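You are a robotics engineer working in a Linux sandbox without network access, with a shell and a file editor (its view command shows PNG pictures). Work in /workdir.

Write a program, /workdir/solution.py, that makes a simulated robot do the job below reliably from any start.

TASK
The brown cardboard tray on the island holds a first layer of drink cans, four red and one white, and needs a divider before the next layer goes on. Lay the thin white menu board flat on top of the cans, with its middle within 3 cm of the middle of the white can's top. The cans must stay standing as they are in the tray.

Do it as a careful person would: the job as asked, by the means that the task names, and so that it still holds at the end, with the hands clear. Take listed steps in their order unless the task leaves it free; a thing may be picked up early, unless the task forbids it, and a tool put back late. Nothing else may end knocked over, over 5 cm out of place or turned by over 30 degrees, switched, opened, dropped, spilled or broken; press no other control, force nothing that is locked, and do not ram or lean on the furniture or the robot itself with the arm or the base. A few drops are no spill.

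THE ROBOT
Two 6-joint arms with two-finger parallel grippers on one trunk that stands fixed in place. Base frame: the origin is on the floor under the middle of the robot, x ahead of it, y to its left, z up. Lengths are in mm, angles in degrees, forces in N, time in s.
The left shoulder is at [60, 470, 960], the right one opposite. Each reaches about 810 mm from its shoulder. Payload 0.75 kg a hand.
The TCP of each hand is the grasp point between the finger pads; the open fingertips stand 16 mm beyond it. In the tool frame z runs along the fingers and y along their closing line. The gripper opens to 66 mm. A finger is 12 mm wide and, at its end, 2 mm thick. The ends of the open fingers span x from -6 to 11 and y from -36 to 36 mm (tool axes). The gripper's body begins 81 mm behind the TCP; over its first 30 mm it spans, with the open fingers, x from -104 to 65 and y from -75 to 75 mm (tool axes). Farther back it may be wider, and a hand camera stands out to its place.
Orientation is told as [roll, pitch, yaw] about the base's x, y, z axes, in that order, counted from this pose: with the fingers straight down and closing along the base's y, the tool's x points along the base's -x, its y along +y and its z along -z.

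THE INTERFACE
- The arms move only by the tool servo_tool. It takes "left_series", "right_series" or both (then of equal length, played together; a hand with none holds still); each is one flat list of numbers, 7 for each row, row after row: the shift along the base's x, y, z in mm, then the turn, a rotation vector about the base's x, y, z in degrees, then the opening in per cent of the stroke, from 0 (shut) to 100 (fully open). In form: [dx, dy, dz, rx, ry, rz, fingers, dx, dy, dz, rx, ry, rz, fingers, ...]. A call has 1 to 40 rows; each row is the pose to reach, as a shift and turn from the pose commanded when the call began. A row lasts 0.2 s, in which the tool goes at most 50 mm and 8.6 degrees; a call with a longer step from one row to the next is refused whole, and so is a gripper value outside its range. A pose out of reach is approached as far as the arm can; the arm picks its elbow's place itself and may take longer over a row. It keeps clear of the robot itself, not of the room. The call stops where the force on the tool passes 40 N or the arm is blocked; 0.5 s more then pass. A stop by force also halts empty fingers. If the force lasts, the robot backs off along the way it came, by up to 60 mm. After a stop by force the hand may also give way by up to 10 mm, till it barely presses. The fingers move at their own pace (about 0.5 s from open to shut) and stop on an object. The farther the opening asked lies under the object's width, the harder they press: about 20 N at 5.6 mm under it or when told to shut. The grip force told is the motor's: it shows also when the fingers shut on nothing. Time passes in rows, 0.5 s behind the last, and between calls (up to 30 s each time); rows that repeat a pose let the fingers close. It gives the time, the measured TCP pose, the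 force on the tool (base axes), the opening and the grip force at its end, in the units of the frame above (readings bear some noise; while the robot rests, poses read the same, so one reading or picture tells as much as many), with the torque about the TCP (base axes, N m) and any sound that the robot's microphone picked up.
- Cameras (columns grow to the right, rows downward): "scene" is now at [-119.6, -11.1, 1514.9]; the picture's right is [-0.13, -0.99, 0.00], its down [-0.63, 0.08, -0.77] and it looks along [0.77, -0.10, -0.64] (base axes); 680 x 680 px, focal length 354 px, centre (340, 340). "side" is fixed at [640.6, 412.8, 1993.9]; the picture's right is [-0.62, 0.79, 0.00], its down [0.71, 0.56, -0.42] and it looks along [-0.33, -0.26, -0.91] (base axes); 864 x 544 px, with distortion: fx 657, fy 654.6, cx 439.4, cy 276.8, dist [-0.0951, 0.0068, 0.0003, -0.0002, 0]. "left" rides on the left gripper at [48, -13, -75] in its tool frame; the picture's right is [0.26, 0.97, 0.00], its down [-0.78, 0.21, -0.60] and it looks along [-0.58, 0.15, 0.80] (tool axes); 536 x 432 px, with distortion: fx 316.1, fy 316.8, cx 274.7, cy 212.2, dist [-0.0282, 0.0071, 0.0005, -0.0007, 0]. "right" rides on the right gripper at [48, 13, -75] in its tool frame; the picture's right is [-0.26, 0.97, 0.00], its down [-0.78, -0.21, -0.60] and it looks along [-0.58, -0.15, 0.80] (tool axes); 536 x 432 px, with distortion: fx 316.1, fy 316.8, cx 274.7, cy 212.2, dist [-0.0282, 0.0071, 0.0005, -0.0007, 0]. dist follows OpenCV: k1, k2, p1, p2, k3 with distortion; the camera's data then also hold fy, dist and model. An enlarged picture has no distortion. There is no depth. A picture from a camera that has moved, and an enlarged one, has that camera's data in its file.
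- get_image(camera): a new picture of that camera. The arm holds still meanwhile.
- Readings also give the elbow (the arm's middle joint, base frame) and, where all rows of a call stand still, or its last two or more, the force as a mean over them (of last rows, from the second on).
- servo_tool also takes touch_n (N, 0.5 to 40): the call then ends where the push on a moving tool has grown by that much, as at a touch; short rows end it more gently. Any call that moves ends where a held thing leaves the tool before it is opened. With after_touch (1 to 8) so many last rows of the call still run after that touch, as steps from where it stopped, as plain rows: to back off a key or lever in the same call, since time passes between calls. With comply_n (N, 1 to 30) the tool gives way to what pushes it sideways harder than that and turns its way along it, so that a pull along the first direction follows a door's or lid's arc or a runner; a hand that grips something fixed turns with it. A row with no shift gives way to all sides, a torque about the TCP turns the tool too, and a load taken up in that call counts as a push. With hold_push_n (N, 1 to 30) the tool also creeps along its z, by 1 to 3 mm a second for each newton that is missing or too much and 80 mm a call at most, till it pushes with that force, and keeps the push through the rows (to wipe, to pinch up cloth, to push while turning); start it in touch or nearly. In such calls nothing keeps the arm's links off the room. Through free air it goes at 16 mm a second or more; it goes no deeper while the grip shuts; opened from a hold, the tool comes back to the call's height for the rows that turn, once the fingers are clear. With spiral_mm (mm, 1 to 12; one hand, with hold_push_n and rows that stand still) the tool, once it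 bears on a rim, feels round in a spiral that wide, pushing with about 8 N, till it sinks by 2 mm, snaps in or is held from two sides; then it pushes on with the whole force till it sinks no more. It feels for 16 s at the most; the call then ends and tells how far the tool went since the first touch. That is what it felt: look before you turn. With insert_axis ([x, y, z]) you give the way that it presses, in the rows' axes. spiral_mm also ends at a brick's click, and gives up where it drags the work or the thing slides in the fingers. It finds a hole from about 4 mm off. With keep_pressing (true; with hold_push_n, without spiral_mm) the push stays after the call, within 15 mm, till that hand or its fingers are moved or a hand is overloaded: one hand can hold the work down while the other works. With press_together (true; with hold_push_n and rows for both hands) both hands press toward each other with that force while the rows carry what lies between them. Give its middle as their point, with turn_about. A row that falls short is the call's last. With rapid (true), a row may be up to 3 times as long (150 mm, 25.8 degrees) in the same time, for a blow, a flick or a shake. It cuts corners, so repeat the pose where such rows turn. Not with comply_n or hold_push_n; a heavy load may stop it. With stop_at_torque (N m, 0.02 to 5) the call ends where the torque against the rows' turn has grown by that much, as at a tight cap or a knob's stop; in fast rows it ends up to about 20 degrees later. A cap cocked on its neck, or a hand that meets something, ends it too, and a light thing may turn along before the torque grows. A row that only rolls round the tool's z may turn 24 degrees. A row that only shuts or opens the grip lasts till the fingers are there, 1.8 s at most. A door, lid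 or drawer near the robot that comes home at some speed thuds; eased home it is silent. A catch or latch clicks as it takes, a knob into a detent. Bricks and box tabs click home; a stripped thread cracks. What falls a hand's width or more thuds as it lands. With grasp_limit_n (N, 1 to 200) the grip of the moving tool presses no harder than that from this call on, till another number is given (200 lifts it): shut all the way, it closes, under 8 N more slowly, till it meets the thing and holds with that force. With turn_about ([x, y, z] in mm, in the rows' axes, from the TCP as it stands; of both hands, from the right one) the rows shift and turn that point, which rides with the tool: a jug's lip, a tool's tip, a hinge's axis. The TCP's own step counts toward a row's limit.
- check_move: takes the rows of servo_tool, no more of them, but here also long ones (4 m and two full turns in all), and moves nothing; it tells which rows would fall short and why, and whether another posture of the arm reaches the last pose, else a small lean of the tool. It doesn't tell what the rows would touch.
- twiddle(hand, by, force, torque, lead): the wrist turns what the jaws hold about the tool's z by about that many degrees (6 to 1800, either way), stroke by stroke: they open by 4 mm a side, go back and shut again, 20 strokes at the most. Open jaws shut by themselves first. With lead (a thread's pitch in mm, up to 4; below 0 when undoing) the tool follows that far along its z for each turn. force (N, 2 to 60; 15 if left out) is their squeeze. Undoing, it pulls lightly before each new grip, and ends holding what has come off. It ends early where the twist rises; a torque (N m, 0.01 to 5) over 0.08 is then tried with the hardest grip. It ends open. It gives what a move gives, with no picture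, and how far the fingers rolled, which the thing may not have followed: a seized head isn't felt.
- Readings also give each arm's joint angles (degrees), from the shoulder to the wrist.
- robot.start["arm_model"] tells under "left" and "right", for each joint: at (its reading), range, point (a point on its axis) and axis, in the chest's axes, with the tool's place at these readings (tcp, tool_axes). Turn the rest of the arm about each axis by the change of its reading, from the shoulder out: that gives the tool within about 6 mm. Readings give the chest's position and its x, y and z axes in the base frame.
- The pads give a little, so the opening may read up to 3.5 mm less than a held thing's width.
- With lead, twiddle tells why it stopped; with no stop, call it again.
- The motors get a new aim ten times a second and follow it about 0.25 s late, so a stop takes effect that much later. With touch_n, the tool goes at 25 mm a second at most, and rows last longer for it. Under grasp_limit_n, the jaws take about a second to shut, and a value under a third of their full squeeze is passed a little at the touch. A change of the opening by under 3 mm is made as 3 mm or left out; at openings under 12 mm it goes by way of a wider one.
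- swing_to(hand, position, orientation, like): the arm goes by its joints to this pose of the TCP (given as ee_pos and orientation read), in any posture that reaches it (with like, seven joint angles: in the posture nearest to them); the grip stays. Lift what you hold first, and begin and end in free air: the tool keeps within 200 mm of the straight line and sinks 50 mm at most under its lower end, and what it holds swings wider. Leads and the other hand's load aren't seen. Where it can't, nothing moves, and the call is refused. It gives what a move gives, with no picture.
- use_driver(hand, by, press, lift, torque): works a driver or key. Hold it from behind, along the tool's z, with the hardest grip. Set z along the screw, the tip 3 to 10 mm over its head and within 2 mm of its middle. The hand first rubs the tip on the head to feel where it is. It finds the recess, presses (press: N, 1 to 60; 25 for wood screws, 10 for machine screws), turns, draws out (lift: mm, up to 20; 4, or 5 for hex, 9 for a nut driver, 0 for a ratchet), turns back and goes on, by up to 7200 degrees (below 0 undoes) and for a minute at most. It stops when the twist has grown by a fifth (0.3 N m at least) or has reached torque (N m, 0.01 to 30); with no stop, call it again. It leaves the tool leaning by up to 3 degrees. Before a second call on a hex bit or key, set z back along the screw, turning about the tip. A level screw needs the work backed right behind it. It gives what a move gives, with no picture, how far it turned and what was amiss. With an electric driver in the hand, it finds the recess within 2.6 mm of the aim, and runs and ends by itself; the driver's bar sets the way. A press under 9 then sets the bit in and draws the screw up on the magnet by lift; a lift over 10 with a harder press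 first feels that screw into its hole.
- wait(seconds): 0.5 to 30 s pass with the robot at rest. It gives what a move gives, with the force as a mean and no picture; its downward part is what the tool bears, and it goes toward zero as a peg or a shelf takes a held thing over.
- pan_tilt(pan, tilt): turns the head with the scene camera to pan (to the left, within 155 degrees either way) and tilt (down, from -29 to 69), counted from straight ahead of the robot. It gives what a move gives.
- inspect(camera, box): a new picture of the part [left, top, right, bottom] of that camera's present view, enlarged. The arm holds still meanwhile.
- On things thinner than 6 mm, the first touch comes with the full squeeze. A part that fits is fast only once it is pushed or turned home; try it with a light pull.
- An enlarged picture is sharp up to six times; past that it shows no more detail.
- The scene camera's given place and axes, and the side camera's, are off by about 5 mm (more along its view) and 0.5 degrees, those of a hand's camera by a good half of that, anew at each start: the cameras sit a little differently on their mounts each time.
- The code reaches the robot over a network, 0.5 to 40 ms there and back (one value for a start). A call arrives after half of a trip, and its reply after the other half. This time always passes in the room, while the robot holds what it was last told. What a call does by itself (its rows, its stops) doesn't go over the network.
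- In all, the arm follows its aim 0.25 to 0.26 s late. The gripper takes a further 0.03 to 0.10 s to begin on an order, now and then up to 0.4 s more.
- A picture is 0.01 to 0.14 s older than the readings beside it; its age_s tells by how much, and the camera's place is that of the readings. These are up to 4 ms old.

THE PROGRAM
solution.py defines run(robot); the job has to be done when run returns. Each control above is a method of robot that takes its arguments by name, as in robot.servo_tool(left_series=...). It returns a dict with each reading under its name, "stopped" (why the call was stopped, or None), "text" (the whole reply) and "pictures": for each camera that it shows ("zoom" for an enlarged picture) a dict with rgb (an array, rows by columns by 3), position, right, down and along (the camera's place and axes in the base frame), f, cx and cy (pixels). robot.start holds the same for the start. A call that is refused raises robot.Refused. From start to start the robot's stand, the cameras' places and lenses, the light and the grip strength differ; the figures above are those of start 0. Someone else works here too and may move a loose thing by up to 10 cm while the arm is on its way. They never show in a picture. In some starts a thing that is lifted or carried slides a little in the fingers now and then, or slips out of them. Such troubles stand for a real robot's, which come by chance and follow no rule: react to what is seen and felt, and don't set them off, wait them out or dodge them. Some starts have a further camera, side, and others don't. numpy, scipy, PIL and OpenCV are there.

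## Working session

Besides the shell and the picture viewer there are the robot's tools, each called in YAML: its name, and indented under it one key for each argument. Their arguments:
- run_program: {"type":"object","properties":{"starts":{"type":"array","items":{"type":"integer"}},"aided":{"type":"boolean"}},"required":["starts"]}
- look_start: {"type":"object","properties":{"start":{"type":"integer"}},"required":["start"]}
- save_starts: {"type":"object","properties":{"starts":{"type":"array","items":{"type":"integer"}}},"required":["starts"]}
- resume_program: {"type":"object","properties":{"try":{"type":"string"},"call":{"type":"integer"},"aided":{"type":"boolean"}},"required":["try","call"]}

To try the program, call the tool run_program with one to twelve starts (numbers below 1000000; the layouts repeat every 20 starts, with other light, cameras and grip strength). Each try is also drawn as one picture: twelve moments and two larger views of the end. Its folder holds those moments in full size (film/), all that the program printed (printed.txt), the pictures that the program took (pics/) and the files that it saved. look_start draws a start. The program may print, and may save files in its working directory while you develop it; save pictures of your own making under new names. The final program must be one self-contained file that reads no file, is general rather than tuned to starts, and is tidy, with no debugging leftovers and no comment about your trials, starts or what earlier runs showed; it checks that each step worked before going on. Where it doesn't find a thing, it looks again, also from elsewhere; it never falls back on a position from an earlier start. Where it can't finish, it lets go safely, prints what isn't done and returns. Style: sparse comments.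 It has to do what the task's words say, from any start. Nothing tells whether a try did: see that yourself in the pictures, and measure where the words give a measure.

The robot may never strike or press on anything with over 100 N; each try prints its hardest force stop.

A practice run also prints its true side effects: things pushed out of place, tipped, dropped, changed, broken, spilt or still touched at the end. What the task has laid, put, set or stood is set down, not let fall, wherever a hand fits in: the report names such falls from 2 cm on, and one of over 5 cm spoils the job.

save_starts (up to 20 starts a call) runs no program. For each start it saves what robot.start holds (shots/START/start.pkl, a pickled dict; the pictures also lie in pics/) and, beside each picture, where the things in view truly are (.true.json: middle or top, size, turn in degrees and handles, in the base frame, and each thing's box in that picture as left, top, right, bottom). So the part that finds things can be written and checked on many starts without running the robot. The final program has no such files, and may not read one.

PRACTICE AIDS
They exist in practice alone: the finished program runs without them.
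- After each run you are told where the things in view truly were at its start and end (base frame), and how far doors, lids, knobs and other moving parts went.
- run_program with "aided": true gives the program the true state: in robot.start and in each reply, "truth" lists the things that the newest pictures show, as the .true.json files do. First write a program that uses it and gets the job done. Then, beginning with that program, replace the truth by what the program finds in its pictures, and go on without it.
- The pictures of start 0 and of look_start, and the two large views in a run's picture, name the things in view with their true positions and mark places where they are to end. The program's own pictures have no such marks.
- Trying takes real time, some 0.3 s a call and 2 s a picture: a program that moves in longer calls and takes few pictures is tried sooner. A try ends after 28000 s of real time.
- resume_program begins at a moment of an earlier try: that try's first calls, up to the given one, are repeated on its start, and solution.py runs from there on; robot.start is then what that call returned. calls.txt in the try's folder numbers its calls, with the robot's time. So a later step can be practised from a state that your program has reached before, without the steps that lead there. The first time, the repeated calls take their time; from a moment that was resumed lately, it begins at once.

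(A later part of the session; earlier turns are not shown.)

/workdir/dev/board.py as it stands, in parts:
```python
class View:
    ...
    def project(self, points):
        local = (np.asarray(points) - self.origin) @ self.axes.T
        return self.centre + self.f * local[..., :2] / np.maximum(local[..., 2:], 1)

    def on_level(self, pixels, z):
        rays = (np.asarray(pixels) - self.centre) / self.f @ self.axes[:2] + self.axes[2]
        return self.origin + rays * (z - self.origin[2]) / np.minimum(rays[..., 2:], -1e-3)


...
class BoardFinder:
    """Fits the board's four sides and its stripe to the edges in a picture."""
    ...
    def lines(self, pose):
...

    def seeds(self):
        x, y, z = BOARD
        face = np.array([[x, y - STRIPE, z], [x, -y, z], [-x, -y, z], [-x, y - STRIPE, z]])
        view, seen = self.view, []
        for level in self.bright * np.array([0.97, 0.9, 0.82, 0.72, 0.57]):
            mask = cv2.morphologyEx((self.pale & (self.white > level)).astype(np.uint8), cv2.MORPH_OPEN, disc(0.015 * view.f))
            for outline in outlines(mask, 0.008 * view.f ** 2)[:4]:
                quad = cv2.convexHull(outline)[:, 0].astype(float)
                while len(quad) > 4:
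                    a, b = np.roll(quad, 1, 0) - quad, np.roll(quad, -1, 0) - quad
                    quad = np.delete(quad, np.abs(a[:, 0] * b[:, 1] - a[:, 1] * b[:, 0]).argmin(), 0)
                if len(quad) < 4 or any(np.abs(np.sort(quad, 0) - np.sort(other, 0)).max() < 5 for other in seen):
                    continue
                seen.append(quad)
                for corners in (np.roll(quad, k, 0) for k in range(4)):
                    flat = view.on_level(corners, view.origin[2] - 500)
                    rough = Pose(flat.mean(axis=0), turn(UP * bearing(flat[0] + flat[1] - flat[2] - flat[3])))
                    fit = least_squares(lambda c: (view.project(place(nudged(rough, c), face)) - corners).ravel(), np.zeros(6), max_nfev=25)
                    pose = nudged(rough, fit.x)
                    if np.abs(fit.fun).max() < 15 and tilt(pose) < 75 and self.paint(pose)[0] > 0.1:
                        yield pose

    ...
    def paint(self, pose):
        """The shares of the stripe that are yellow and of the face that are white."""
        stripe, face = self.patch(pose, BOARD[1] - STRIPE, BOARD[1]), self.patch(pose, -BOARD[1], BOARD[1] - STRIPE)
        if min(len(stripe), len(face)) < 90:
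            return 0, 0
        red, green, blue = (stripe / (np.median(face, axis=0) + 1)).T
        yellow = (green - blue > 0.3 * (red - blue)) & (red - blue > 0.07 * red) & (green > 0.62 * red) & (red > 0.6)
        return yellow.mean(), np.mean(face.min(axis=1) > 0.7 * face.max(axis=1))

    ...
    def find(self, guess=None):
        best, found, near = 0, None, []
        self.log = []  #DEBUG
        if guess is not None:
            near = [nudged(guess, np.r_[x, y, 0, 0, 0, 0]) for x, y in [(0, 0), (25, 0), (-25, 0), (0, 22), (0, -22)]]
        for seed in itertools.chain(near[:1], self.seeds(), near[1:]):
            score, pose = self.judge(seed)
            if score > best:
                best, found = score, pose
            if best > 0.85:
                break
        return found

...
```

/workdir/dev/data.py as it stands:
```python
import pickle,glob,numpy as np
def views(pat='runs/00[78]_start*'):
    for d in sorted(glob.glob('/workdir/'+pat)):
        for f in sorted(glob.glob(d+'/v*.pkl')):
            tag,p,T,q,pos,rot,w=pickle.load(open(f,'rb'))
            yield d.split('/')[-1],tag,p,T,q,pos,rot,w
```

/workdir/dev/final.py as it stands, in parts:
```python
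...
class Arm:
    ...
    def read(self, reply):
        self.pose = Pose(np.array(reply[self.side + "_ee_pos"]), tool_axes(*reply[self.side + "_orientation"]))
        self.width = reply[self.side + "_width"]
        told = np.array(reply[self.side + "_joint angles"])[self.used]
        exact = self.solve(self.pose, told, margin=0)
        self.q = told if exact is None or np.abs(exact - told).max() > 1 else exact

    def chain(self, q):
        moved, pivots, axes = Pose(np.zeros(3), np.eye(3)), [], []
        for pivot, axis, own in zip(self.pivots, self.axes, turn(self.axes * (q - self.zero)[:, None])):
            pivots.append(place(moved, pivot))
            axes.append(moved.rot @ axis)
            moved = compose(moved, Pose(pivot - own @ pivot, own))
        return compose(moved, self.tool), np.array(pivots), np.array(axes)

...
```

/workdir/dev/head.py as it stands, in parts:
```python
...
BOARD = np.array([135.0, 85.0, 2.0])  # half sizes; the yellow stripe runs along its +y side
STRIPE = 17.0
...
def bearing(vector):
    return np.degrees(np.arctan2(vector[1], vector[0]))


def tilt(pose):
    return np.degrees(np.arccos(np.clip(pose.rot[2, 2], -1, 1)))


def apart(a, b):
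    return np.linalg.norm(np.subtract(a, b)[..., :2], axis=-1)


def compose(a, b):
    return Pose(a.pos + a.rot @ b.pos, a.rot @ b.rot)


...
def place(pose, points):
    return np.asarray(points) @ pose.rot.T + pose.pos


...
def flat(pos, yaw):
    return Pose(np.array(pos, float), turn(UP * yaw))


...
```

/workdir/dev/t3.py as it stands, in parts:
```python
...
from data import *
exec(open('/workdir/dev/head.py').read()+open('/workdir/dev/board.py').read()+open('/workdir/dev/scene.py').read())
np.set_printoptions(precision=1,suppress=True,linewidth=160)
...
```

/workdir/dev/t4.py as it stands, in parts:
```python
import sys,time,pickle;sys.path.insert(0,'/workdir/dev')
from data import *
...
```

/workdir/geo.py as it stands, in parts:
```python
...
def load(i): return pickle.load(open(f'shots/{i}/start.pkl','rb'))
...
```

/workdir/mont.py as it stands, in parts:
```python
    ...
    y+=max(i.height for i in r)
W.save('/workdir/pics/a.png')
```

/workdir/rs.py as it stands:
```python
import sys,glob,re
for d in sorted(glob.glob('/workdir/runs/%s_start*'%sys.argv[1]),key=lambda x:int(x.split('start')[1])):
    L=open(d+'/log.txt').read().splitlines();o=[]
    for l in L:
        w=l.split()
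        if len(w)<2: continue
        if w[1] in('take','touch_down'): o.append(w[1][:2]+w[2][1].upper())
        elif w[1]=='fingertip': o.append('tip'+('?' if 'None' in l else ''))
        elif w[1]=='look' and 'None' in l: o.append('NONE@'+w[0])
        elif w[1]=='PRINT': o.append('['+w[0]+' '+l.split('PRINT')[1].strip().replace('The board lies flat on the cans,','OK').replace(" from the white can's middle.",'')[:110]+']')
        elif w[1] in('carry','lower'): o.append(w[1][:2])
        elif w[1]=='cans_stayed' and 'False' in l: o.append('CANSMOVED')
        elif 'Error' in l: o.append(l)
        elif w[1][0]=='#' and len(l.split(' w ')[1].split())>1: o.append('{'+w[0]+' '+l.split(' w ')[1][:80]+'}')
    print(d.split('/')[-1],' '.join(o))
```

run_program:
  starts: [16,17,18,19,120,1041,5302,20463,77784,310005,654326,900107]

```text
start 16: the program ran to its end; ended at 91 s after 60 calls; force stops 0; side effects: none; picture: runs/011_start16/film.png
truly, at the start (base frame, mm): magnetic menu board middle [460.0, 130.0, 922.0], turned -90.0 degrees; soda can middle [440.0, -120.0, 985.0], turned -90.0 degrees; soda can middle [385.0, -195.0, 985.0], turned -90.0 degrees; soda can middle [385.0, -45.0, 985.0], turned -90.0 degrees; spoon middle [344.0, 335.0, 1021.0], turned -132.0 degrees; spoon middle [352.0, 345.0, 1020.0], turned -132.0 degrees; cardboard tray middle [440.0, -120.0, 955.0], turned -90.0 degrees; soda can middle [495.0, -195.0, 985.0], turned -90.0 degrees; soda can middle [495.0, -45.0, 985.0], turned -90.0 degrees; spoon middle [384.0, 380.0, 1015.0], turned -132.0 degrees; spoon middle [389.0, 385.0, 1016.0], turned -132.0 degrees; fork middle [322.0, 395.0, 1015.0], turned 48.0 degrees; fork middle [325.0, 399.0,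 1015.0], turned 48.0 degrees; cutlery caddy middle [355.0, 390.0, 994.0], turned -42.0 degrees; fork middle [358.0, 436.0, 1020.0], turned 48.0 degrees
truly, at the end (base frame, mm): magnetic menu board middle [442.0, -118.0, 1048.0], turned -89.0 degrees; soda can middle [440.0, -120.0, 985.0], turned -90.0 degrees; fork middle [366.0, 444.0, 1020.0], turned 47.0 degrees; fork middle [358.0, 436.0, 1020.0], turned 48.0 degrees; fork middle [325.0, 399.0, 1015.0], turned 48.0 degrees; fork middle [322.0, 395.0, 1015.0], turned 48.0 degrees; spoon middle [389.0, 385.0, 1016.0], turned -132.0 degrees; spoon middle [384.0, 380.0, 1015.0], turned -132.0 degrees; spoon middle [352.0, 345.0, 1020.0], turned -132.0 degrees; spoon middle [344.0, 335.0, 1021.0], turned -132.0 degrees; cutlery caddy middle [355.0, 390.0, 994.0], turned -42.0 degrees; soda can middle [385.0, -195.0, 985.0], turned -90.0 degrees; soda can middle [495.0, -195.0, 985.0], turned -90.0 degrees
The board lies flat on the cans, 3 mm from the white can's middle.

start 17: the program ran to its end; ended at 83 s after 51 calls; force stops 0; side effects: none; picture: runs/011_start17/film.png
truly, at the start (base frame, mm): magnetic menu board middle [460.0, 130.0, 922.0], turned -90.0 degrees; soda can middle [440.0, -120.0, 985.0], turned -90.0 degrees; soda can middle [385.0, -195.0, 985.0], turned -90.0 degrees; soda can middle [385.0, -45.0, 985.0], turned -90.0 degrees; spoon middle [344.0, 335.0, 1021.0], turned -132.0 degrees; spoon middle [352.0, 345.0, 1020.0], turned -132.0 degrees; cardboard tray middle [440.0, -120.0, 955.0], turned -90.0 degrees; soda can middle [495.0, -195.0, 985.0], turned -90.0 degrees; soda can middle [495.0, -45.0, 985.0], turned -90.0 degrees; spoon middle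 [384.0, 380.0, 1015.0], turned -132.0 degrees; spoon middle [389.0, 385.0, 1016.0], turned -132.0 degrees; fork middle [322.0, 395.0, 1015.0], turned 48.0 degrees; cutlery caddy middle [355.0, 390.0, 994.0], turned -42.0 degrees
truly, at the end (base frame, mm): magnetic menu board middle [439.0, -120.0, 1048.0], turned -91.0 degrees; soda can middle [440.0, -120.0, 985.0], turned -90.0 degrees; fork middle [358.0, 436.0, 1020.0], turned 48.0 degrees; fork middle [322.0, 395.0, 1015.0], turned 48.0 degrees; spoon middle [389.0, 385.0, 1016.0], turned -132.0 degrees; spoon middle [384.0, 380.0, 1015.0], turned -132.0 degrees; spoon middle [352.0, 345.0, 1020.0], turned -132.0 degrees; spoon middle [344.0, 335.0, 1021.0], turned -132.0 degrees; cutlery caddy middle [355.0, 390.0, 994.0], turned -42.0 degrees; soda can middle [385.0, -195.0, 985.0], turned -90.0 degrees; soda can middle [495.0, -195.0, 985.0], turned -90.0 degrees
The board lies flat on the cans, 0 mm from the white can's middle.

start 18: the program ran to its end; ended at 87 s after 57 calls; force stops 0; side effects: none; picture: runs/011_start18/film.png
truly, at the start (base frame, mm): magnetic menu board middle [460.0, 130.0, 922.0], turned -90.0 degrees; soda can middle [440.0, -120.0, 985.0], turned -90.0 degrees; soda can middle [385.0, -45.0, 985.0], turned -90.0 degrees; soda can middle [385.0, -195.0, 985.0], turned -90.0 degrees; spoon middle [344.0, 335.0, 1021.0], turned -132.0 degrees; cardboard tray middle [440.0, -120.0, 955.0], turned -90.0 degrees; soda can middle [495.0, -45.0, 985.0], turned -90.0 degrees; spoon middle [353.0, 345.0, 1020.0], turned -132.0 degrees; soda can middle [495.0, -195.0, 985.0], turned -90.0 degrees; spoon middle [384.0, 380.0, 1015.0], turned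 -132.0 degrees; spoon middle [389.0, 385.0, 1016.0], turned -132.0 degrees; fork middle [322.0, 395.0, 1015.0], turned 48.0 degrees; cutlery caddy middle [355.0, 390.0, 994.0], turned -42.0 degrees
truly, at the end (base frame, mm): magnetic menu board middle [442.0, -120.0, 1048.0], turned -92.0 degrees; soda can middle [440.0, -120.0, 985.0], turned -90.0 degrees; fork middle [366.0, 444.0, 1020.0], turned 47.0 degrees; fork middle [358.0, 436.0, 1020.0], turned 48.0 degrees; fork middle [325.0, 399.0, 1015.0], turned 48.0 degrees; fork middle [322.0, 395.0, 1015.0], turned 48.0 degrees; spoon middle [389.0, 385.0, 1016.0], turned -132.0 degrees; spoon middle [384.0, 380.0, 1015.0], turned -132.0 degrees; spoon middle [353.0, 345.0, 1020.0], turned -132.0 degrees; spoon middle [344.0, 335.0, 1021.0], turned -132.0 degrees; cutlery caddy middle [355.0, 390.0, 994.0], turned -42.0 degrees; soda can middle [385.0, -195.0, 985.0], turned -90.0 degrees; soda can middle [495.0, -195.0, 985.0], turned -90.0 degrees
The board lies flat on the cans, 1 mm from the white can's middle.

start 19: the program ran to its end; ended at 78 s after 50 calls; force stops 0; side effects: none; picture: runs/011_start19/film.png
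truly, at the start (base frame, mm): magnetic menu board middle [460.0, 130.0, 922.0], turned -90.0 degrees; soda can middle [440.0, -120.0, 985.0], turned -90.0 degrees; soda can middle [385.0, -45.0, 985.0], turned -90.0 degrees; soda can middle [385.0, -195.0, 985.0], turned -90.0 degrees; spoon middle [344.0, 335.0, 1021.0], turned -132.0 degrees; spoon middle [352.0, 345.0, 1020.0], turned -132.0 degrees; cardboard tray middle [440.0, -120.0, 955.0], turned -90.0 degrees; soda can middle [495.0, -45.0, 985.0], turned -90.0 degrees; soda can middle [495.0, -195.0, 985.0], turned -90.0 degrees; spoon middle [384.0, 380.0, 1015.0], turned -132.0 degrees; spoon middle [389.0, 385.0, 1016.0], turned -132.0 degrees; fork middle [322.0, 395.0, 1015.0], turned 48.0 degrees; fork middle [325.0, 399.0, 1015.0], turned 48.0 degrees; cutlery caddy middle [355.0, 390.0, 994.0], turned -42.0 degrees; fork middle [358.0, 436.0, 1020.0], turned 48.0 degrees
truly, at the end (base frame, mm): magnetic menu board middle [438.0, -119.0, 1048.0], turned -90.0 degrees; soda can middle [440.0, -120.0, 985.0], turned -90.0 degrees; fork middle [366.0, 444.0, 1020.0], turned 47.0 degrees; fork middle [358.0, 436.0, 1020.0], turned 48.0 degrees; fork middle [325.0, 399.0, 1015.0], turned 48.0 degrees; fork middle [322.0, 395.0, 1015.0], turned 48.0 degrees; spoon middle [389.0, 385.0, 1016.0], turned -132.0 degrees; spoon middle [384.0, 380.0, 1015.0], turned -132.0 degrees; spoon middle [352.0, 345.0, 1020.0], turned -132.0 degrees; spoon middle [344.0, 335.0, 1021.0], turned -132.0 degrees; cutlery caddy middle [355.0, 390.0, 994.0], turned -42.0 degrees; soda can middle [385.0, -195.0, 985.0], turned -90.0 degrees; soda can middle [495.0, -195.0, 985.0], turned -90.0 degrees
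The board lies flat on the cans, 1 mm from the white can's middle.

start 120: the program ran to its end; ended at 100 s after 61 calls; force stops 0; side effects: none; picture: runs/011_start120/film.png
truly, at the start (base frame, mm): magnetic menu board middle [560.0, 80.0, 922.0], turned -90.0 degrees; soda can middle [540.0, -170.0, 985.0], turned -90.0 degrees; fork middle [425.0, 348.0, 1015.0], turned 48.0 degrees; fork middle [422.0, 345.0, 1015.0], turned 48.0 degrees; fork middle [458.0, 386.0, 1020.0], turned 48.0 degrees; fork middle [466.0, 394.0, 1020.0], turned 47.0 degrees; soda can middle [485.0, -245.0, 985.0], turned -90.0 degrees; spoon middle [453.0, 294.0, 1020.0], turned -132.0 degrees; soda can middle [485.0, -95.0, 985.0], turned -90.0 degrees; spoon middle [444.0, 285.0, 1021.0], turned -132.0 degrees; spoon middle [489.0, 335.0, 1016.0], turned -132.0 degrees; spoon middle [484.0, 330.0, 1015.0], turned -132.0 degrees; cutlery caddy middle [455.0, 340.0, 994.0], turned -42.0 degrees; cardboard tray middle [540.0, -170.0, 955.0], turned -90.0 degrees; soda can middle [595.0, -245.0, 985.0], turned -90.0 degrees; soda can middle [595.0, -95.0, 985.0], turned -90.0 degrees
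truly, at the end (base frame, mm): magnetic menu board middle [539.0, -174.0, 1048.0], turned -90.0 degrees; soda can middle [540.0, -170.0, 985.0], turned -90.0 degrees; fork middle [466.0, 394.0, 1020.0], turned 47.0 degrees; fork middle [458.0, 386.0, 1020.0], turned 48.0 degrees; fork middle [425.0, 348.0, 1015.0], turned 48.0 degrees; fork middle [422.0, 345.0, 1015.0], turned 48.0 degrees; spoon middle [489.0, 335.0, 1016.0], turned -132.0 degrees; spoon middle [484.0, 330.0, 1015.0], turned -132.0 degrees; spoon middle [453.0, 294.0, 1020.0], turned -132.0 degrees; spoon middle [444.0, 285.0, 1021.0], turned -132.0 degrees; cutlery caddy middle [455.0, 340.0, 994.0], turned -42.0 degrees; soda can middle [485.0, -245.0, 985.0], turned -90.0 degrees; soda can middle [595.0, -245.0, 985.0], turned -90.0 degrees
Looking again: the board is not where it was.
Looking again: the board did not follow the fingers.
The board lies flat on the cans, 4 mm from the white can's middle.

start 1041: the program ran to its end; ended at 78 s after 52 calls; force stops 0; side effects: none; picture: runs/011_start1041/film.png
truly, at the start (base frame, mm): magnetic menu board middle [560.0, 180.0, 922.0], turned -90.0 degrees; soda can middle [540.0, -70.0, 985.0], turned -90.0 degrees; soda can middle [485.0, -145.0, 985.0], turned -90.0 degrees; soda can middle [485.0, 5.0, 985.0], turned -90.0 degrees; fork middle [458.0, 486.0, 1020.0], turned 48.0 degrees; fork middle [466.0, 494.0, 1020.0], turned 47.0 degrees; fork middle [425.0, 448.0, 1015.0], turned 48.0 degrees; fork middle [422.0, 445.0, 1015.0], turned 48.0 degrees; cardboard tray middle [540.0, -70.0, 955.0], turned -90.0 degrees; cutlery caddy middle [455.0, 440.0, 994.0], turned -42.0 degrees; spoon middle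 [489.0, 435.0, 1016.0], turned -132.0 degrees; spoon middle [484.0, 430.0, 1015.0], turned -132.0 degrees; soda can middle [595.0, -145.0, 985.0], turned -90.0 degrees; spoon middle [453.0, 394.0, 1020.0], turned -132.0 degrees; spoon middle [444.0, 385.0, 1021.0], turned -132.0 degrees; soda can middle [595.0, 5.0, 985.0], turned -90.0 degrees
truly, at the end (base frame, mm): magnetic menu board middle [542.0, -68.0, 1048.0], turned -98.0 degrees; soda can middle [540.0, -70.0, 985.0], turned -90.0 degrees; fork middle [422.0, 445.0, 1015.0], turned 48.0 degrees; fork middle [425.0, 448.0, 1015.0], turned 48.0 degrees; fork middle [458.0, 486.0, 1020.0], turned 48.0 degrees; fork middle [466.0, 494.0, 1020.0], turned 47.0 degrees; spoon middle [444.0, 385.0, 1021.0], turned -132.0 degrees; spoon middle [453.0, 394.0, 1020.0], turned -132.0 degrees; spoon middle [484.0, 430.0, 1015.0], turned -132.0 degrees; spoon middle [489.0, 435.0, 1016.0], turned -132.0 degrees; cutlery caddy middle [455.0, 440.0, 994.0], turned -42.0 degrees
truly, parts that move: island top near drawer slides from 0 (shut) to 390 (open) mm: 0 at the start, 0 to 0 on the way, 0 at the end
The board lies flat on the cans, 3 mm from the white can's middle.

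start 5302: the program ran to its end; ended at 137 s after 98 calls; force stops 0; side effects: none; picture: runs/011_start5302/film.png
truly, at the start (base frame, mm): magnetic menu board middle [510.0, 180.0, 922.0], turned -90.0 degrees; soda can middle [490.0, -70.0, 985.0], turned -90.0 degrees; soda can middle [435.0, -145.0, 985.0], turned -90.0 degrees; soda can middle [435.0, 5.0, 985.0], turned -90.0 degrees; fork middle [416.0, 494.0, 1020.0], turned 47.0 degrees; fork middle [408.0, 486.0, 1020.0], turned 48.0 degrees; fork middle [375.0, 448.0, 1015.0], turned 48.0 degrees; fork middle [372.0, 445.0, 1015.0], turned 48.0 degrees; cardboard tray middle [490.0, -70.0, 955.0], turned -90.0 degrees; soda can middle [545.0, -145.0, 985.0], turned -90.0 degrees; soda can middle [545.0, 5.0, 985.0], turned -90.0 degrees; spoon middle [439.0, 435.0, 1016.0], turned -132.0 degrees; spoon middle [434.0, 430.0, 1015.0], turned -132.0 degrees; cutlery caddy middle [405.0, 440.0, 994.0], turned -42.0 degrees; spoon middle [403.0, 395.0, 1020.0], turned -132.0 degrees; spoon middle [394.0, 385.0, 1021.0], turned -132.0 degrees
truly, at the end (base frame, mm): magnetic menu board middle [490.0, -71.0, 1048.0], turned -122.0 degrees; soda can middle [490.0, -70.0, 985.0], turned -90.0 degrees; fork middle [408.0, 486.0, 1020.0], turned 48.0 degrees; fork middle [375.0, 448.0, 1015.0], turned 48.0 degrees; fork middle [372.0, 445.0, 1015.0], turned 48.0 degrees; fork middle [416.0, 494.0, 1020.0], turned 47.0 degrees; spoon middle [403.0, 395.0, 1020.0], turned -132.0 degrees; spoon middle [439.0, 435.0, 1016.0], turned -132.0 degrees; spoon middle [394.0, 385.0, 1021.0], turned -132.0 degrees; spoon middle [434.0, 430.0, 1015.0], turned -132.0 degrees; cutlery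 caddy middle [405.0, 440.0, 994.0], turned -42.0 degrees; soda can middle [435.0, -145.0, 985.0], turned -90.0 degrees
The board lies flat on the cans, 3 mm from the white can's middle.

start 20463: the program ran to its end; ended at 87 s after 56 calls; force stops 0; side effects: none; picture: runs/011_start20463/film.png
truly, at the start (base frame, mm): magnetic menu board middle [460.0, 130.0, 922.0], turned -90.0 degrees; soda can middle [440.0, -120.0, 985.0], turned -90.0 degrees; soda can middle [385.0, -45.0, 985.0], turned -90.0 degrees; soda can middle [385.0, -195.0, 985.0], turned -90.0 degrees; spoon middle [344.0, 335.0, 1021.0], turned -132.0 degrees; spoon middle [353.0, 345.0, 1020.0], turned -132.0 degrees; cardboard tray middle [440.0, -120.0, 955.0], turned -90.0 degrees; soda can middle [495.0, -45.0, 985.0], turned -90.0 degrees; soda can middle [495.0, -195.0, 985.0], turned -90.0 degrees; spoon middle [384.0, 380.0, 1015.0], turned -132.0 degrees; spoon middle [389.0, 385.0, 1016.0], turned -132.0 degrees; fork middle [322.0, 395.0, 1015.0], turned 48.0 degrees; fork middle [325.0, 399.0, 1015.0], turned 48.0 degrees; cutlery caddy middle [355.0, 390.0, 994.0], turned -42.0 degrees; fork middle [358.0, 436.0, 1020.0], turned 48.0 degrees; fork middle [366.0, 444.0, 1020.0], turned 47.0 degrees
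truly, at the end (base frame, mm): magnetic menu board middle [438.0, -117.0, 1048.0], turned -88.0 degrees; soda can middle [440.0, -120.0, 985.0], turned -90.0 degrees; fork middle [366.0, 444.0, 1020.0], turned 47.0 degrees; fork middle [358.0, 436.0, 1020.0], turned 48.0 degrees; fork middle [325.0, 399.0, 1015.0], turned 48.0 degrees; fork middle [322.0, 395.0, 1015.0], turned 48.0 degrees; spoon middle [389.0, 385.0, 1016.0], turned -132.0 degrees; spoon middle [384.0, 380.0, 1015.0], turned -132.0 degrees; spoon middle [353.0, 345.0, 1020.0], turned -132.0 degrees; spoon middle [344.0, 335.0, 1021.0], turned -132.0 degrees; cutlery caddy middle [355.0, 390.0, 994.0], turned -42.0 degrees; soda can middle [385.0, -195.0, 985.0], turned -90.0 degrees; soda can middle [495.0, -195.0, 985.0], turned -90.0 degrees
The board lies flat on the cans, 3 mm from the white can's middle.

start 77784: the program ran to its end; ended at 82 s after 53 calls; force stops 0; side effects: none; picture: runs/011_start77784/film.png
truly, at the start (base frame, mm): magnetic menu board middle [560.0, 80.0, 922.0], turned -90.0 degrees; soda can middle [540.0, -170.0, 985.0], turned -90.0 degrees; soda can middle [485.0, -95.0, 985.0], turned -90.0 degrees; soda can middle [485.0, -245.0, 985.0], turned -90.0 degrees; fork middle [466.0, 394.0, 1020.0], turned 47.0 degrees; fork middle [458.0, 386.0, 1020.0], turned 48.0 degrees; fork middle [425.0, 349.0, 1015.0], turned 48.0 degrees; fork middle [422.0, 345.0, 1015.0], turned 48.0 degrees; cardboard tray middle [540.0, -170.0, 955.0], turned -90.0 degrees; soda can middle [595.0, -95.0, 985.0], turned -90.0 degrees; cutlery caddy middle [455.0, 340.0, 994.0], turned -42.0 degrees; spoon middle [489.0, 335.0, 1016.0], turned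 -132.0 degrees; spoon middle [484.0, 330.0, 1015.0], turned -132.0 degrees; soda can middle [595.0, -245.0, 985.0], turned -90.0 degrees; spoon middle [452.0, 295.0, 1020.0], turned -132.0 degrees; spoon middle [444.0, 285.0, 1021.0], turned -132.0 degrees
truly, at the end (base frame, mm): magnetic menu board middle [538.0, -171.0, 1048.0], turned -91.0 degrees; soda can middle [540.0, -170.0, 985.0], turned -90.0 degrees; fork middle [466.0, 394.0, 1020.0], turned 47.0 degrees; fork middle [458.0, 386.0, 1020.0], turned 48.0 degrees; fork middle [425.0, 349.0, 1015.0], turned 48.0 degrees; fork middle [422.0, 345.0, 1015.0], turned 48.0 degrees; spoon middle [489.0, 335.0, 1016.0], turned -132.0 degrees; spoon middle [484.0, 330.0, 1015.0], turned -132.0 degrees; spoon middle [452.0, 295.0, 1020.0], turned -132.0 degrees; spoon middle [444.0, 285.0, 1021.0], turned -132.0 degrees; cutlery caddy middle [455.0, 340.0, 994.0], turned -42.0 degrees; soda can middle [485.0, -245.0, 985.0], turned -90.0 degrees; soda can middle [595.0, -245.0, 985.0], turned -90.0 degrees
The board lies flat on the cans, 2 mm from the white can's middle.

start 310005: the program ran to its end; ended at 123 s after 85 calls; force stops 0; side effects: none; picture: runs/011_start310005/film.png
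truly, at the start (base frame, mm): magnetic menu board middle [560.0, 180.0, 922.0], turned -90.0 degrees; soda can middle [540.0, -70.0, 985.0], turned -90.0 degrees; soda can middle [485.0, -145.0, 985.0], turned -90.0 degrees; soda can middle [485.0, 5.0, 985.0], turned -90.0 degrees; fork middle [458.0, 486.0, 1020.0], turned 48.0 degrees; fork middle [466.0, 494.0, 1020.0], turned 47.0 degrees; fork middle [425.0, 448.0, 1015.0], turned 48.0 degrees; fork middle [422.0, 445.0, 1015.0], turned 48.0 degrees; cardboard tray middle [540.0, -70.0, 955.0], turned -90.0 degrees; soda can middle [595.0, -145.0, 985.0], turned -90.0 degrees; cutlery caddy middle [455.0, 440.0, 994.0], turned -42.0 degrees; spoon middle [489.0, 435.0, 1016.0], turned -132.0 degrees; spoon middle [484.0, 430.0, 1015.0], turned -132.0 degrees; soda can middle [595.0, 5.0, 985.0], turned -90.0 degrees; spoon middle [453.0, 394.0, 1020.0], turned -132.0 degrees; spoon middle [444.0, 385.0, 1021.0], turned -132.0 degrees
truly, at the end (base frame, mm): magnetic menu board middle [545.0, -71.0, 1048.0], turned -90.0 degrees; soda can middle [540.0, -70.0, 985.0], turned -90.0 degrees; fork middle [422.0, 445.0, 1015.0], turned 48.0 degrees; fork middle [425.0, 448.0, 1015.0], turned 48.0 degrees; fork middle [458.0, 486.0, 1020.0], turned 48.0 degrees; fork middle [466.0, 494.0, 1020.0], turned 47.0 degrees; spoon middle [444.0, 385.0, 1021.0], turned -132.0 degrees; spoon middle [453.0, 394.0, 1020.0], turned -132.0 degrees; spoon middle [484.0, 430.0, 1015.0], turned -132.0 degrees; spoon middle [489.0, 435.0, 1016.0], turned -132.0 degrees; cutlery caddy middle [455.0, 440.0, 994.0], turned -42.0 degrees
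truly, parts that move: island top near drawer slides from 0 (shut) to 390 (open) mm: 0 at the start, 0 to 0 on the way, 0 at the end
The board lies flat on the cans, 3 mm from the white can's middle.

start 654326: the program ran to its end; ended at 72 s after 45 calls; force stops 0; side effects: none; picture: runs/011_start654326/film.png
truly, at the start (base frame, mm): magnetic menu board middle [510.0, 180.0, 922.0], turned -90.0 degrees; soda can middle [490.0, -70.0, 985.0], turned -90.0 degrees; spoon middle [394.0, 385.0, 1021.0], turned -132.0 degrees; spoon middle [402.0, 395.0, 1020.0], turned -132.0 degrees; spoon middle [434.0, 430.0, 1015.0], turned -132.0 degrees; soda can middle [435.0, 5.0, 985.0], turned -90.0 degrees; fork middle [372.0, 445.0, 1015.0], turned 48.0 degrees; spoon middle [439.0, 435.0, 1016.0], turned -132.0 degrees; fork middle [375.0, 449.0, 1015.0], turned 48.0 degrees; cutlery caddy middle [405.0, 440.0, 994.0], turned -42.0 degrees; fork middle [408.0, 486.0, 1020.0], turned 48.0 degrees; fork middle [416.0, 494.0, 1020.0], turned 47.0 degrees; soda can middle [545.0, 5.0, 985.0], turned -90.0 degrees; soda can middle [435.0, -145.0, 985.0], turned -90.0 degrees; cardboard tray middle [490.0, -70.0, 955.0], turned -90.0 degrees; soda can middle [545.0, -145.0, 985.0], turned -90.0 degrees
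truly, at the end (base frame, mm): magnetic menu board middle [491.0, -68.0, 1048.0], turned -94.0 degrees; soda can middle [490.0, -70.0, 985.0], turned -90.0 degrees; fork middle [408.0, 486.0, 1020.0], turned 48.0 degrees; fork middle [375.0, 449.0, 1015.0], turned 48.0 degrees; fork middle [372.0, 445.0, 1015.0], turned 48.0 degrees; fork middle [416.0, 494.0, 1020.0], turned 47.0 degrees; spoon middle [402.0, 395.0, 1020.0], turned -132.0 degrees; spoon middle [394.0, 385.0, 1021.0], turned -132.0 degrees; spoon middle [439.0, 435.0, 1016.0], turned -132.0 degrees; spoon middle [434.0, 430.0, 1015.0], turned -132.0 degrees; cutlery caddy middle [405.0, 440.0, 994.0], turned -42.0 degrees; soda can middle [435.0, -145.0, 985.0], turned -90.0 degrees
truly, parts that move: island top near drawer slides from 0 (shut) to 390 (open) mm: 0 at the start, 0 to 0 on the way, 0 at the end
The board lies flat on the cans, 2 mm from the white can's middle.

start 900107: the program ran to its end; ended at 88 s after 58 calls; force stops 0; side effects: none; picture: runs/011_start900107/film.png
truly, at the start (base frame, mm): magnetic menu board middle [460.0, 130.0, 922.0], turned -90.0 degrees; soda can middle [440.0, -120.0, 985.0], turned -90.0 degrees; soda can middle [385.0, -45.0, 985.0], turned -90.0 degrees; soda can middle [385.0, -195.0, 985.0], turned -90.0 degrees; spoon middle [344.0, 335.0, 1021.0], turned -132.0 degrees; spoon middle [353.0, 345.0, 1020.0], turned -132.0 degrees; cardboard tray middle [440.0, -120.0, 955.0], turned -90.0 degrees; soda can middle [495.0, -45.0, 985.0], turned -90.0 degrees; spoon middle [384.0, 380.0, 1015.0], turned -132.0 degrees; soda can middle [495.0, -195.0, 985.0], turned -90.0 degrees; spoon middle [389.0, 385.0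, 1016.0], turned -132.0 degrees; fork middle [322.0, 395.0, 1015.0], turned 48.0 degrees; fork middle [325.0, 399.0, 1015.0], turned 48.0 degrees; cutlery caddy middle [355.0, 390.0, 994.0], turned -42.0 degrees; fork middle [358.0, 436.0, 1020.0], turned 48.0 degrees; fork middle [366.0, 444.0, 1020.0], turned 47.0 degrees
truly, at the end (base frame, mm): magnetic menu board middle [441.0, -118.0, 1048.0], turned -93.0 degrees; soda can middle [440.0, -120.0, 985.0], turned -90.0 degrees; fork middle [366.0, 444.0, 1020.0], turned 47.0 degrees; fork middle [358.0, 436.0, 1020.0], turned 48.0 degrees; fork middle [325.0, 399.0, 1015.0], turned 48.0 degrees; fork middle [322.0, 395.0, 1015.0], turned 48.0 degrees; spoon middle [389.0, 385.0, 1016.0], turned -132.0 degrees; spoon middle [384.0, 380.0, 1015.0], turned -132.0 degrees; spoon middle [353.0, 345.0, 1020.0], turned -132.0 degrees; spoon middle [344.0, 335.0, 1021.0], turned -132.0 degrees; cutlery caddy middle [355.0, 390.0, 994.0], turned -42.0 degrees; soda can middle [385.0, -195.0, 985.0], turned -90.0 degrees; soda can middle [495.0, -195.0, 985.0], turned -90.0 degrees
The board lies flat on the cans, 2 mm from the white can's middle.
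```

```bash
cd /workdir && python3 rs.py 011
```

```text
011_start16 toL taL tip tip ca lo [91.0 OK 3 mm]
011_start17 toL taL tip tip ca lo [82.7 OK 0 mm]
011_start18 toL taL tip tip ca lo [86.3 OK 1 mm]
011_start19 toL taL tip ca lo [77.5 OK 1 mm]
011_start120 toL NONE@19.3 [22.0 Looking again: the board is not where it was.] toL NONE@43.7 [46.5 Looking again: the board did not follow the fingers.] taR tip ca lo [99.5 OK 4 mm]
011_start1041 toL taL tip ca lo [77.4 OK 3 mm]
011_start5302 toL taL tip tip ca lo taL tip tip ca lo [136.6 OK 3 mm]
011_start20463 NONE@10.3 toL taL tip tip ca lo [86.8 OK 3 mm]
011_start77784 toL taR tip tip ca lo [81.5 OK 2 mm]
011_start310005 toL taL tip ca lo NONE@77.9 NONE@77.9 taR tip ca lo [122.5 OK 3 mm]
011_start654326 toL taL tip ca lo [72.2 OK 2 mm]
011_start900107 toL taL tip tip ca lo [87.7 OK 2 mm]
```

```bash
cd /workdir && for s in 5302 310005; do echo == $s; awk '/ carry /{f=1} f' runs/011_start$s/log.txt | grep -v clutter | cut -c1-130 | head -34; done; ls runs/011_start120/pics runs/011_start20463/pics runs/011_start5302/pics runs/011_start310005/pics | grep -v json | tr '\n' ' '
```

```text
== 5302
 54.1 carry (left <[ 486.5  -63.  1045.8] y-4.5 t0.0>)
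 55.5    #34 left 4 [263.1 182.3 956.9] F [ -2.3  -9.  -11.2] w 3.0  
 55.5 look -> <[346.9 182.9 947. ] y-0.5 t2.6> 0.1s []
 58.7    #36 left 13 [ 263.3  178.4 1105.9] F [  0.5  -1.8 -10.2] w 3.0  
 58.7 look -> <[ 346.4  176.4 1105.2] y-1.1 t0.4> 0.1s []
 63.9    #38 left 23 [ 403.7  -55.7 1087.7] F [-7.1 21.8 -1.9] w 3.2  
 63.9 look -> <[ 486.1  -64.2 1090.8] y-4.6 t0.7> 0.1s []
 63.9 cans_stayed -> True 0.0s 
 63.9 lower (left <[ 486.5  -63.  1045.8] y-4.5 t0.0>)
 65.1    #40 left 3 [ 404.9  -56.  1074. ] F [-0.1 -2.4  4.4] w 3.2  
 65.1 look -> <[ 487.8  -64.6 1075.8] y-4.6 t0.5> 0.1s []
 66.5    #42 left 4 [ 404.6  -53.8 1052.9] F [1.1 0.  4.2] w 3.2  
 66.5 look -> <[ 487.2  -62.3 1054.4] y-4.4 t0.2> 0.1s []
 68.0    #44 left 4 [ 404.7  -53.4 1047.5] F [ 2.2 -5.1  6.7] w 3.2  
 68.0 look -> <[ 486.9  -62.1 1049.8] y-4.4 t0.4> 0.1s []
 69.0    #46 left 2 [ 404.4  -53.1 1047.4] F [ 3.4 -3.6  8.1] w 3.2  
 69.0 look -> <[ 486.7  -61.9 1050.6] y-4.4 t0.8> 0.1s []
 70.0    #48 left 2 [ 403.9  -52.7 1047.5] F [ 2.7 -4.8 10.4] w 3.2  
 70.0 look -> <[ 486.2  -61.6 1051.3] y-4.5 t1.4> 0.1s []
 71.2    #50 left 3 [ 403.6  -52.7 1047.4] F [ 2.9 -6.  13.4] w 3.2  
 71.2 look -> <[ 486.1  -61.6 1052.1] y-4.5 t2.0> 0.1s []
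 73.2    #52 left 5 [ 404.1  -51.9 1027.2] F [ 0.6 -1.5  5.4] w 46.0  
 73.2 withdraw (left)
 74.4    #53 left 3 [ 386.1  -51.6 1026.9] F [  7.9 -23.9  -5.5] w 46.0  
 75.7    #54 left 4 [ 358.6  -48.9 1027.1] F [  6.4 -23.7  -4.6] w 46.0  
 77.2    #55 left 5 [ 319.8  -46.1 1024.9] F [  4.2 -22.2  -5.5] w 46.0  
 77.2 park ()
 85.4    #56 left 38 [ 313.2  514.7 1208.1] F [13.4  0.4 13.9] w 46.0  
 85.4 look -> <[ 457.6   13.9 1047.9] y-51.3 t0.5> 0.3s []
 85.4 cans False False
 85.4 cans_stayed -> True 0.0s 
 85.4 take (left <[ 364.8   72.8 1047.7] y-31.3 t89.9> <[ 457.6   13.9 1047.9] y-51.3 t0.5>)
 94.7    #59 left 40 [ 170.7  102.7 1151.6] F [-2.7  1.2  4.9] w 66.0  
 96.6    #60 left 7 [ 293.1  116.5 1048. ] F [-1.3 -0.7  5.6] w 66.0  
== 310005
 45.2 carry (left <[ 549.5  -69.  1038.2] y-8.0 t0.0>)
 46.6    #27 left 4 [304.9 176.2 946.7] F [ 0.9 -7.7 -9.5] w 3.0  
 46.6 look -> <[408.8 176.  927.7] y-0.2 t3.5> 0.1s []
 50.0    #29 left 14 [ 304.7  174.5 1102.7] F [ 0.5 -0.5 -9.2] w 3.0  
 50.0 look -> <[ 409.8  161.2 1090.7] y-5.5 t0.2> 0.1s []
 55.3    #31 left 23 [ 446.   -53.9 1089.2] F [-9.6 22.1 -1.8] w 3.0  
 55.3 look -> <[ 550.9  -74.  1081.8] y-8.2 t0.7> 0.1s []
 55.3 cans_stayed -> True 0.0s 
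 55.3 lower (left <[ 549.5  -69.  1038.2] y-8.0 t0.0>)
 56.5    #33 left 3 [ 446.3  -49.6 1074.7] F [  6.6 -18.5  -4.3] w 3.0  
 56.5 look -> <[ 551.2  -69.7 1065.6] y-8.1 t0.4> 0.1s []
 57.9    #35 left 4 [ 445.3  -45.2 1058.8] F [ 2.  -2.8  4.1] w 3.0  
 57.9 look -> <[ 549.5  -64.8 1050.3] y-7.7 t0.1> 0.6s []
 60.0    #37 left 5 [ 444.1  -45.4 1050.6] F [ 2.8 -3.2  5.7] w 3.0  
 60.0 look -> <[ 547.2  -64.8 1043.7] y-7.7 t0.6> 0.1s []
 61.2    #39 left 3 [ 443.8  -45.5 1050.4] F [-1.1  3.   7.8] w 3.0  
 61.2 look -> <[ 547.4  -65.1 1044.4] y-7.9 t1.3> 0.1s []
 62.5    #41 left 3 [ 443.6  -45.3 1050.1] F [ 4.3 -8.7 10.6] w 3.0  
 62.5 look -> <[ 547.6  -65.  1045.4] y-8.0 t2.3> 0.1s []
 63.7    #43 left 3 [ 442.8  -44.7 1050.1] F [ 5.3 -8.9 14.3] w 3.1  
 63.7 look -> <[ 546.1  -64.6 1047.2] y-8.0 t3.3> 0.1s []
 65.7    #45 left 5 [ 442.4  -43.8 1029.5] F [0.4 0.8 5.7] w 46.8  
 65.7 withdraw (left)
 66.9    #46 left 3 [ 423.3  -45.1 1030.3] F [  8.5 -20.6  -3.8] w 46.3  
 68.2    #47 left 4 [ 396.8  -41.9 1026.9] F [  7.  -19.9  -3.9] w 46.2  
 69.7    #48 left 5 [ 358.7  -40.6 1024.2] F [  4.6 -20.3  -4.6] w 46.2  
 69.7 park ()
 77.9    #49 left 38 [ 314.7  515.4 1209.4] F [11.1  1.6 11.7] w 46.2  
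 77.9 look -> None 0.7s []
 77.9 look -> None 0.7s []
 80.4 look -> <[ 490.1  -50.8 1041.7] y-0.6 t0.5> 0.2s []
 80.4 cans False False
 80.4 cans_stayed -> True 0.0s 
 80.4 take (right <[ 385.1  -49.7 1042.4] y-0.6 t90.4> <[ 490.1  -50.8 1041.7] y-0.6 t0.5>)
runs/011_start120/pics: 000_left.png 000_right.png 000_scene.png 000_side.png 005_zoom.png 006_scene.png 009_zoom.png 016_zoom.png 020_zoom.png 021_scene.png 024_zoom.png 031_zoom.png 033_zoom.png 038_zoom.png 039_scene.png 044_zoom.png 050_zoom.png 052_zoom.png 055_zoom.png 058_zoom.png 060_zoom.png 062_zoom.png 064_zoom.png 067_zoom.png 075_zoom.png 076_scene.png  runs/011_start20463/pics: 000_left.png 000_right.png 000_scene.png 000_side.png 005_zoom.png 006_zoom.png 007_scene.png 010_zoom.png 020_zoom.png 023_zoom.png 025_zoom.png 029_zoom.png 030_scene.png 035_zoom.png 039_zoom.png 044_zoom.png 046_zoom.png 048_zoom.png 051_zoom.png 053_zoom.png 055_zoom.png 057_zoom.png 066_zoom.png 067_scene.png  runs/011_start310005/pics: 000_left.png 000_right.png 000_scene.png 000_side.png 005_zoom.png 006_scene.png 009_zoom.png 016_zoom.png 018_zoom.png 022_zoom.png 023_scene.png 027_zoom.png 032_zoom.png 034_zoom.png 036_zoom.png 039_zoom.png 041_zoom.png 043_zoom.png 045_zoom.png 048_zoom.png 050_zoom.png 052_zoom.png 060_zoom.png 061_zoom.png 063_zoom.png 064_scene.png 068_zoom.png 072_zoom.png 074_zoom.png 076_zoom.png 079_zoom.png 081_zoom.png 083_zoom.png 085_zoom.png 088_zoom.png 090_zoom.png 092_zoom.png 100_zoom.png 101_scene.png  runs/011_start5302/pics: 000_left.png 000_right.png 000_scene.png 000_side.png 005_zoom.png 006_scene.png 009_zoom.png 018_zoom.png 021_zoom.png 025_zoom.png 026_scene.png 030_zoom.png 035_zoom.png 041_zoom.png 043_zoom.png 045_zoom.png 048_zoom.png 050_zoom.png 052_zoom.png 054_zoom.png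 057_zoom.png 059_zoom.png 061_zoom.png 069_zoom.png 070_scene.png 076_zoom.png 081_zoom.png 087_zoom.png 089_zoom.png 091_zoom.png 094_zoom.png 096_zoom.png 098_zoom.png 100_zoom.png 102_zoom.png 105_zoom.png 107_zoom.png 116_zoom.png 117_scene.png 
```

```bash
cd /workdir && cat >> dev/data.py <<'E'
import json,cv2
def pic(f):
    p=json.load(open(f.replace('.png','.json')));p['rgb']=cv2.imread(f)[...,::-1].copy();return p
E
cat > dev/t5.py <<'E'
import sys,time;sys.path.insert(0,'/workdir/dev')
from data import *
exec(open('/workdir/dev/head.py').read()+open('/workdir/dev/board.py').read())
np.set_printoptions(precision=1,suppress=True,linewidth=160)
ims=[]
for a in sys.argv[1:]:
    f,*g=a.split(':');p=pic('/workdir/runs/'+f.replace('/','/pics/')+'_zoom.png')
    g=[float(x) for x in g[0].split(',')] if g else None
    v=View(p);F=BoardFinder(v);b=F.find(g and flat(g[:3],g[3]));print(f,b and b.pos)
    im=v.rgb.copy()
    for k,l in enumerate(sorted(F.log,key=lambda l:-l[3])[:2]):
        print('   ',l[0].pos,'t%.1f'%tilt(l[0]),l[1]*10,l[2]*10,np.array(l[3:])*10)
        if k==0:
            for x in v.project(place(l[0],F.lines(l[0]))).reshape(-1,2): cv2.circle(im,tuple(np.rint(x).astype(int)),1,(0,255,0),-1)
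    m=np.dstack([F.hidden*255,F.pale*200,F.pale*200]).astype(np.uint8)
    ims.append(np.vstack([im[80:560],cv2.resize(m[80:560],None,fx=1,fy=.5)]))
cv2.imwrite('/workdir/pics/a.png',cv2.resize(np.hstack(ims),None,fx=min(1,2.4/len(ims)),fy=min(1,2.4/len(ims)),interpolation=cv2.INTER_AREA)[...,::-1])
E
grep -E 'look' runs/011_start120/log.txt | head -9 | cut -c1-100; python3 dev/t5.py 011_start120/016:560,80,920,0 011_start20463/005 011_start310005/060
```

```text
  6.5 look -> <[552.3  85.1 913.3] y0.1 t0.7> 0.2s []
 13.4 look -> <[553.2  85.2 912.5] y0.0 t0.6> 0.1s []
 19.3 look -> None 0.7s []
 27.9 look -> <[553.2  85.  913.4] y0.1 t0.7> 0.1s []
 34.7 look -> <[553.3  84.9 913. ] y-0.1 t0.6> 0.1s []
 40.1 look -> <[556.6  82.5 913. ] y0.1 t0.5> 0.1s []
 43.7 look -> None 0.9s []
 52.3 look -> <[419.7  88.5 914.5] y0.4 t0.5> 0.2s []
 63.0 look -> <[419.7  88.5 914.6] y0.4 t0.5> 0.1s []
011_start120/016 None
    [555.   82.8 913.1] t0.6 [ 9.2 10.  10.   2.8  3.1] [ 9.2 10.  10.   3.1  3.1] [9.9 0.  0. ]
    [555.2  82.8 912.9] t0.6 [ 9.2 10.  10.   2.8  3.1] [ 9.2 10.  10.   3.1  3.1] [9.9 0.  0. ]
011_start20463/005 None
    [509.3 138.5 869.7] t6.3 [10.  10.  10.   0.   3.6] [10. 10. 10. 10. 10.] [ 6.7  0.6 10. ]
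    [508.7 138.4 870.4] t6.3 [10.  10.  10.   0.   3.3] [10. 10. 10. 10. 10.] [ 6.7  0.8 10. ]
011_start310005/060 None
    [ 491.9  -67.1 1042.6] t0.6 [10.  10.  10.   3.9  2.2] [10.  10.  10.  10.   9.7] [ 7.3  1.  10. ]
    [547.4 -65.4 998.3] t4.2 [ 9.7 10.   3.1  0.  10. ] [10. 10. 10. 10. 10.] [ 6.6  0.  10. ]
```

View /workdir/pics/a.png

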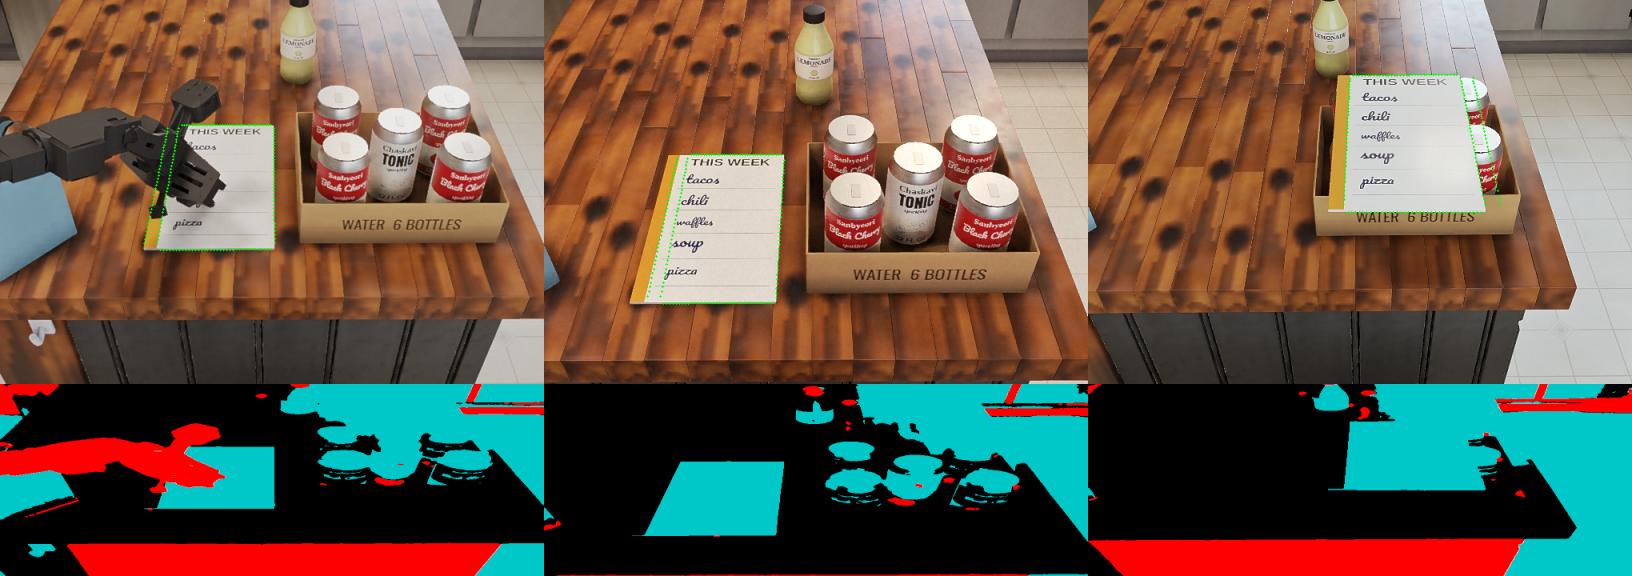

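```bash
cd /workdir && python3 - <<'E'
s=open('dev/board.py').read()
s=s.replace("    def seeds(self):\n",'''    def stripe_seeds(self):
        """Level poses from straight borders between white and yellow."""
        view = self.view
        found = cv2.createLineSegmentDetector(scale=0.5).detect(self.colour[..., 2].astype(np.uint8))[0]
        segments = [] if found is None else [ends for ends in found.reshape(-1, 2, 2) if apart(*ends) > 0.1 * view.f]
        for ends in (ends[::way] for ends in segments for way in (1, -1)):
            far, near = view.on_level(ends, view.origin[2] - 500) - view.origin
            middle = view.origin + (far + near) * BOARD[0] / apart(far, near)
            pose = compose(flat(middle, bearing(far - near)), flat([0, STRIPE - BOARD[1], -BOARD[2]], 0))
            if min(self.paint(pose)) > 0.4:
                yield pose

    def face_seeds(self):
        """Poses from the corners of pale patches."""
''')
s=s.replace("itertools.chain(near[:1], self.seeds(), near[1:])","itertools.chain(near[:1], self.stripe_seeds(), self.face_seeds(), near[1:])")
s=s.replace("if min(len(stripe), len(face)) < 90:","if len(stripe) < 35 or len(face) < 120:")
open('dev/board.py','w').write(s)
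E
cat > dev/t6.py <<'E'
import sys,time;sys.path.insert(0,'/workdir/dev')
from data import *
exec(open('/workdir/dev/head.py').read()+open('/workdir/dev/board.py').read())
np.set_printoptions(precision=1,suppress=True,linewidth=160)
import re
n=0;bad=[];wrong=[];first=0;T=0
for d in sorted(glob.glob('/workdir/runs/'+sys.argv[1])):
    looks=[l for l in open(d+'/log.txt') if ' look -> ' in l]
    for f,l in zip(sorted(glob.glob(d+'/pics/*_zoom.png')),looks):
        t=time.time();F=BoardFinder(View(pic(f)));b=F.find();T+=time.time()-t;n+=1
        name=f.split('/')[-3]+'/'+f.split('/')[-1][:3]
        if b is None: bad.append(name);continue
        first+=len(F.log)==1
        m=re.search(r'<\[(.*?)\]',l)
        if m and np.linalg.norm(np.array(m.group(1).split(),float)-b.pos)>4: wrong.append((name,np.array(m.group(1).split(),float)-b.pos))
print(n,'first',first,'t',T/n,'none',len(bad),' '.join(x[4:].replace('start','') for x in bad),'\nwrong',wrong)
E
python3 dev/t6.py '010_*' & python3 dev/t6.py '011_*'; wait
```

```text
92 first 8 t 0.43093822572542273 none 17 11/009 11/017 12/018 13/018 13/038 14/009 14/018 14/021 15/008 15/041 9/009 9/019 9/022 9/049 9/051 9/053 9/055 
wrong [('010_start14/043', array([-1.8, 17.7,  1.6]))]
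230 first 74 t 0.3419200130130934 none 24 1041/018 120/009 120/016 120/024 16/009 16/036 17/018 17/021 18/008 18/016 18/019 19/008 19/019 20463/010 20463/020 20463/023 20463/025 20463/039 5302/009 5302/045 654326/009 77784/009 77784/021 900107/008 
wrong [('011_start77784/018', array([-1442.4,   -28.4,   962.3]))]
```

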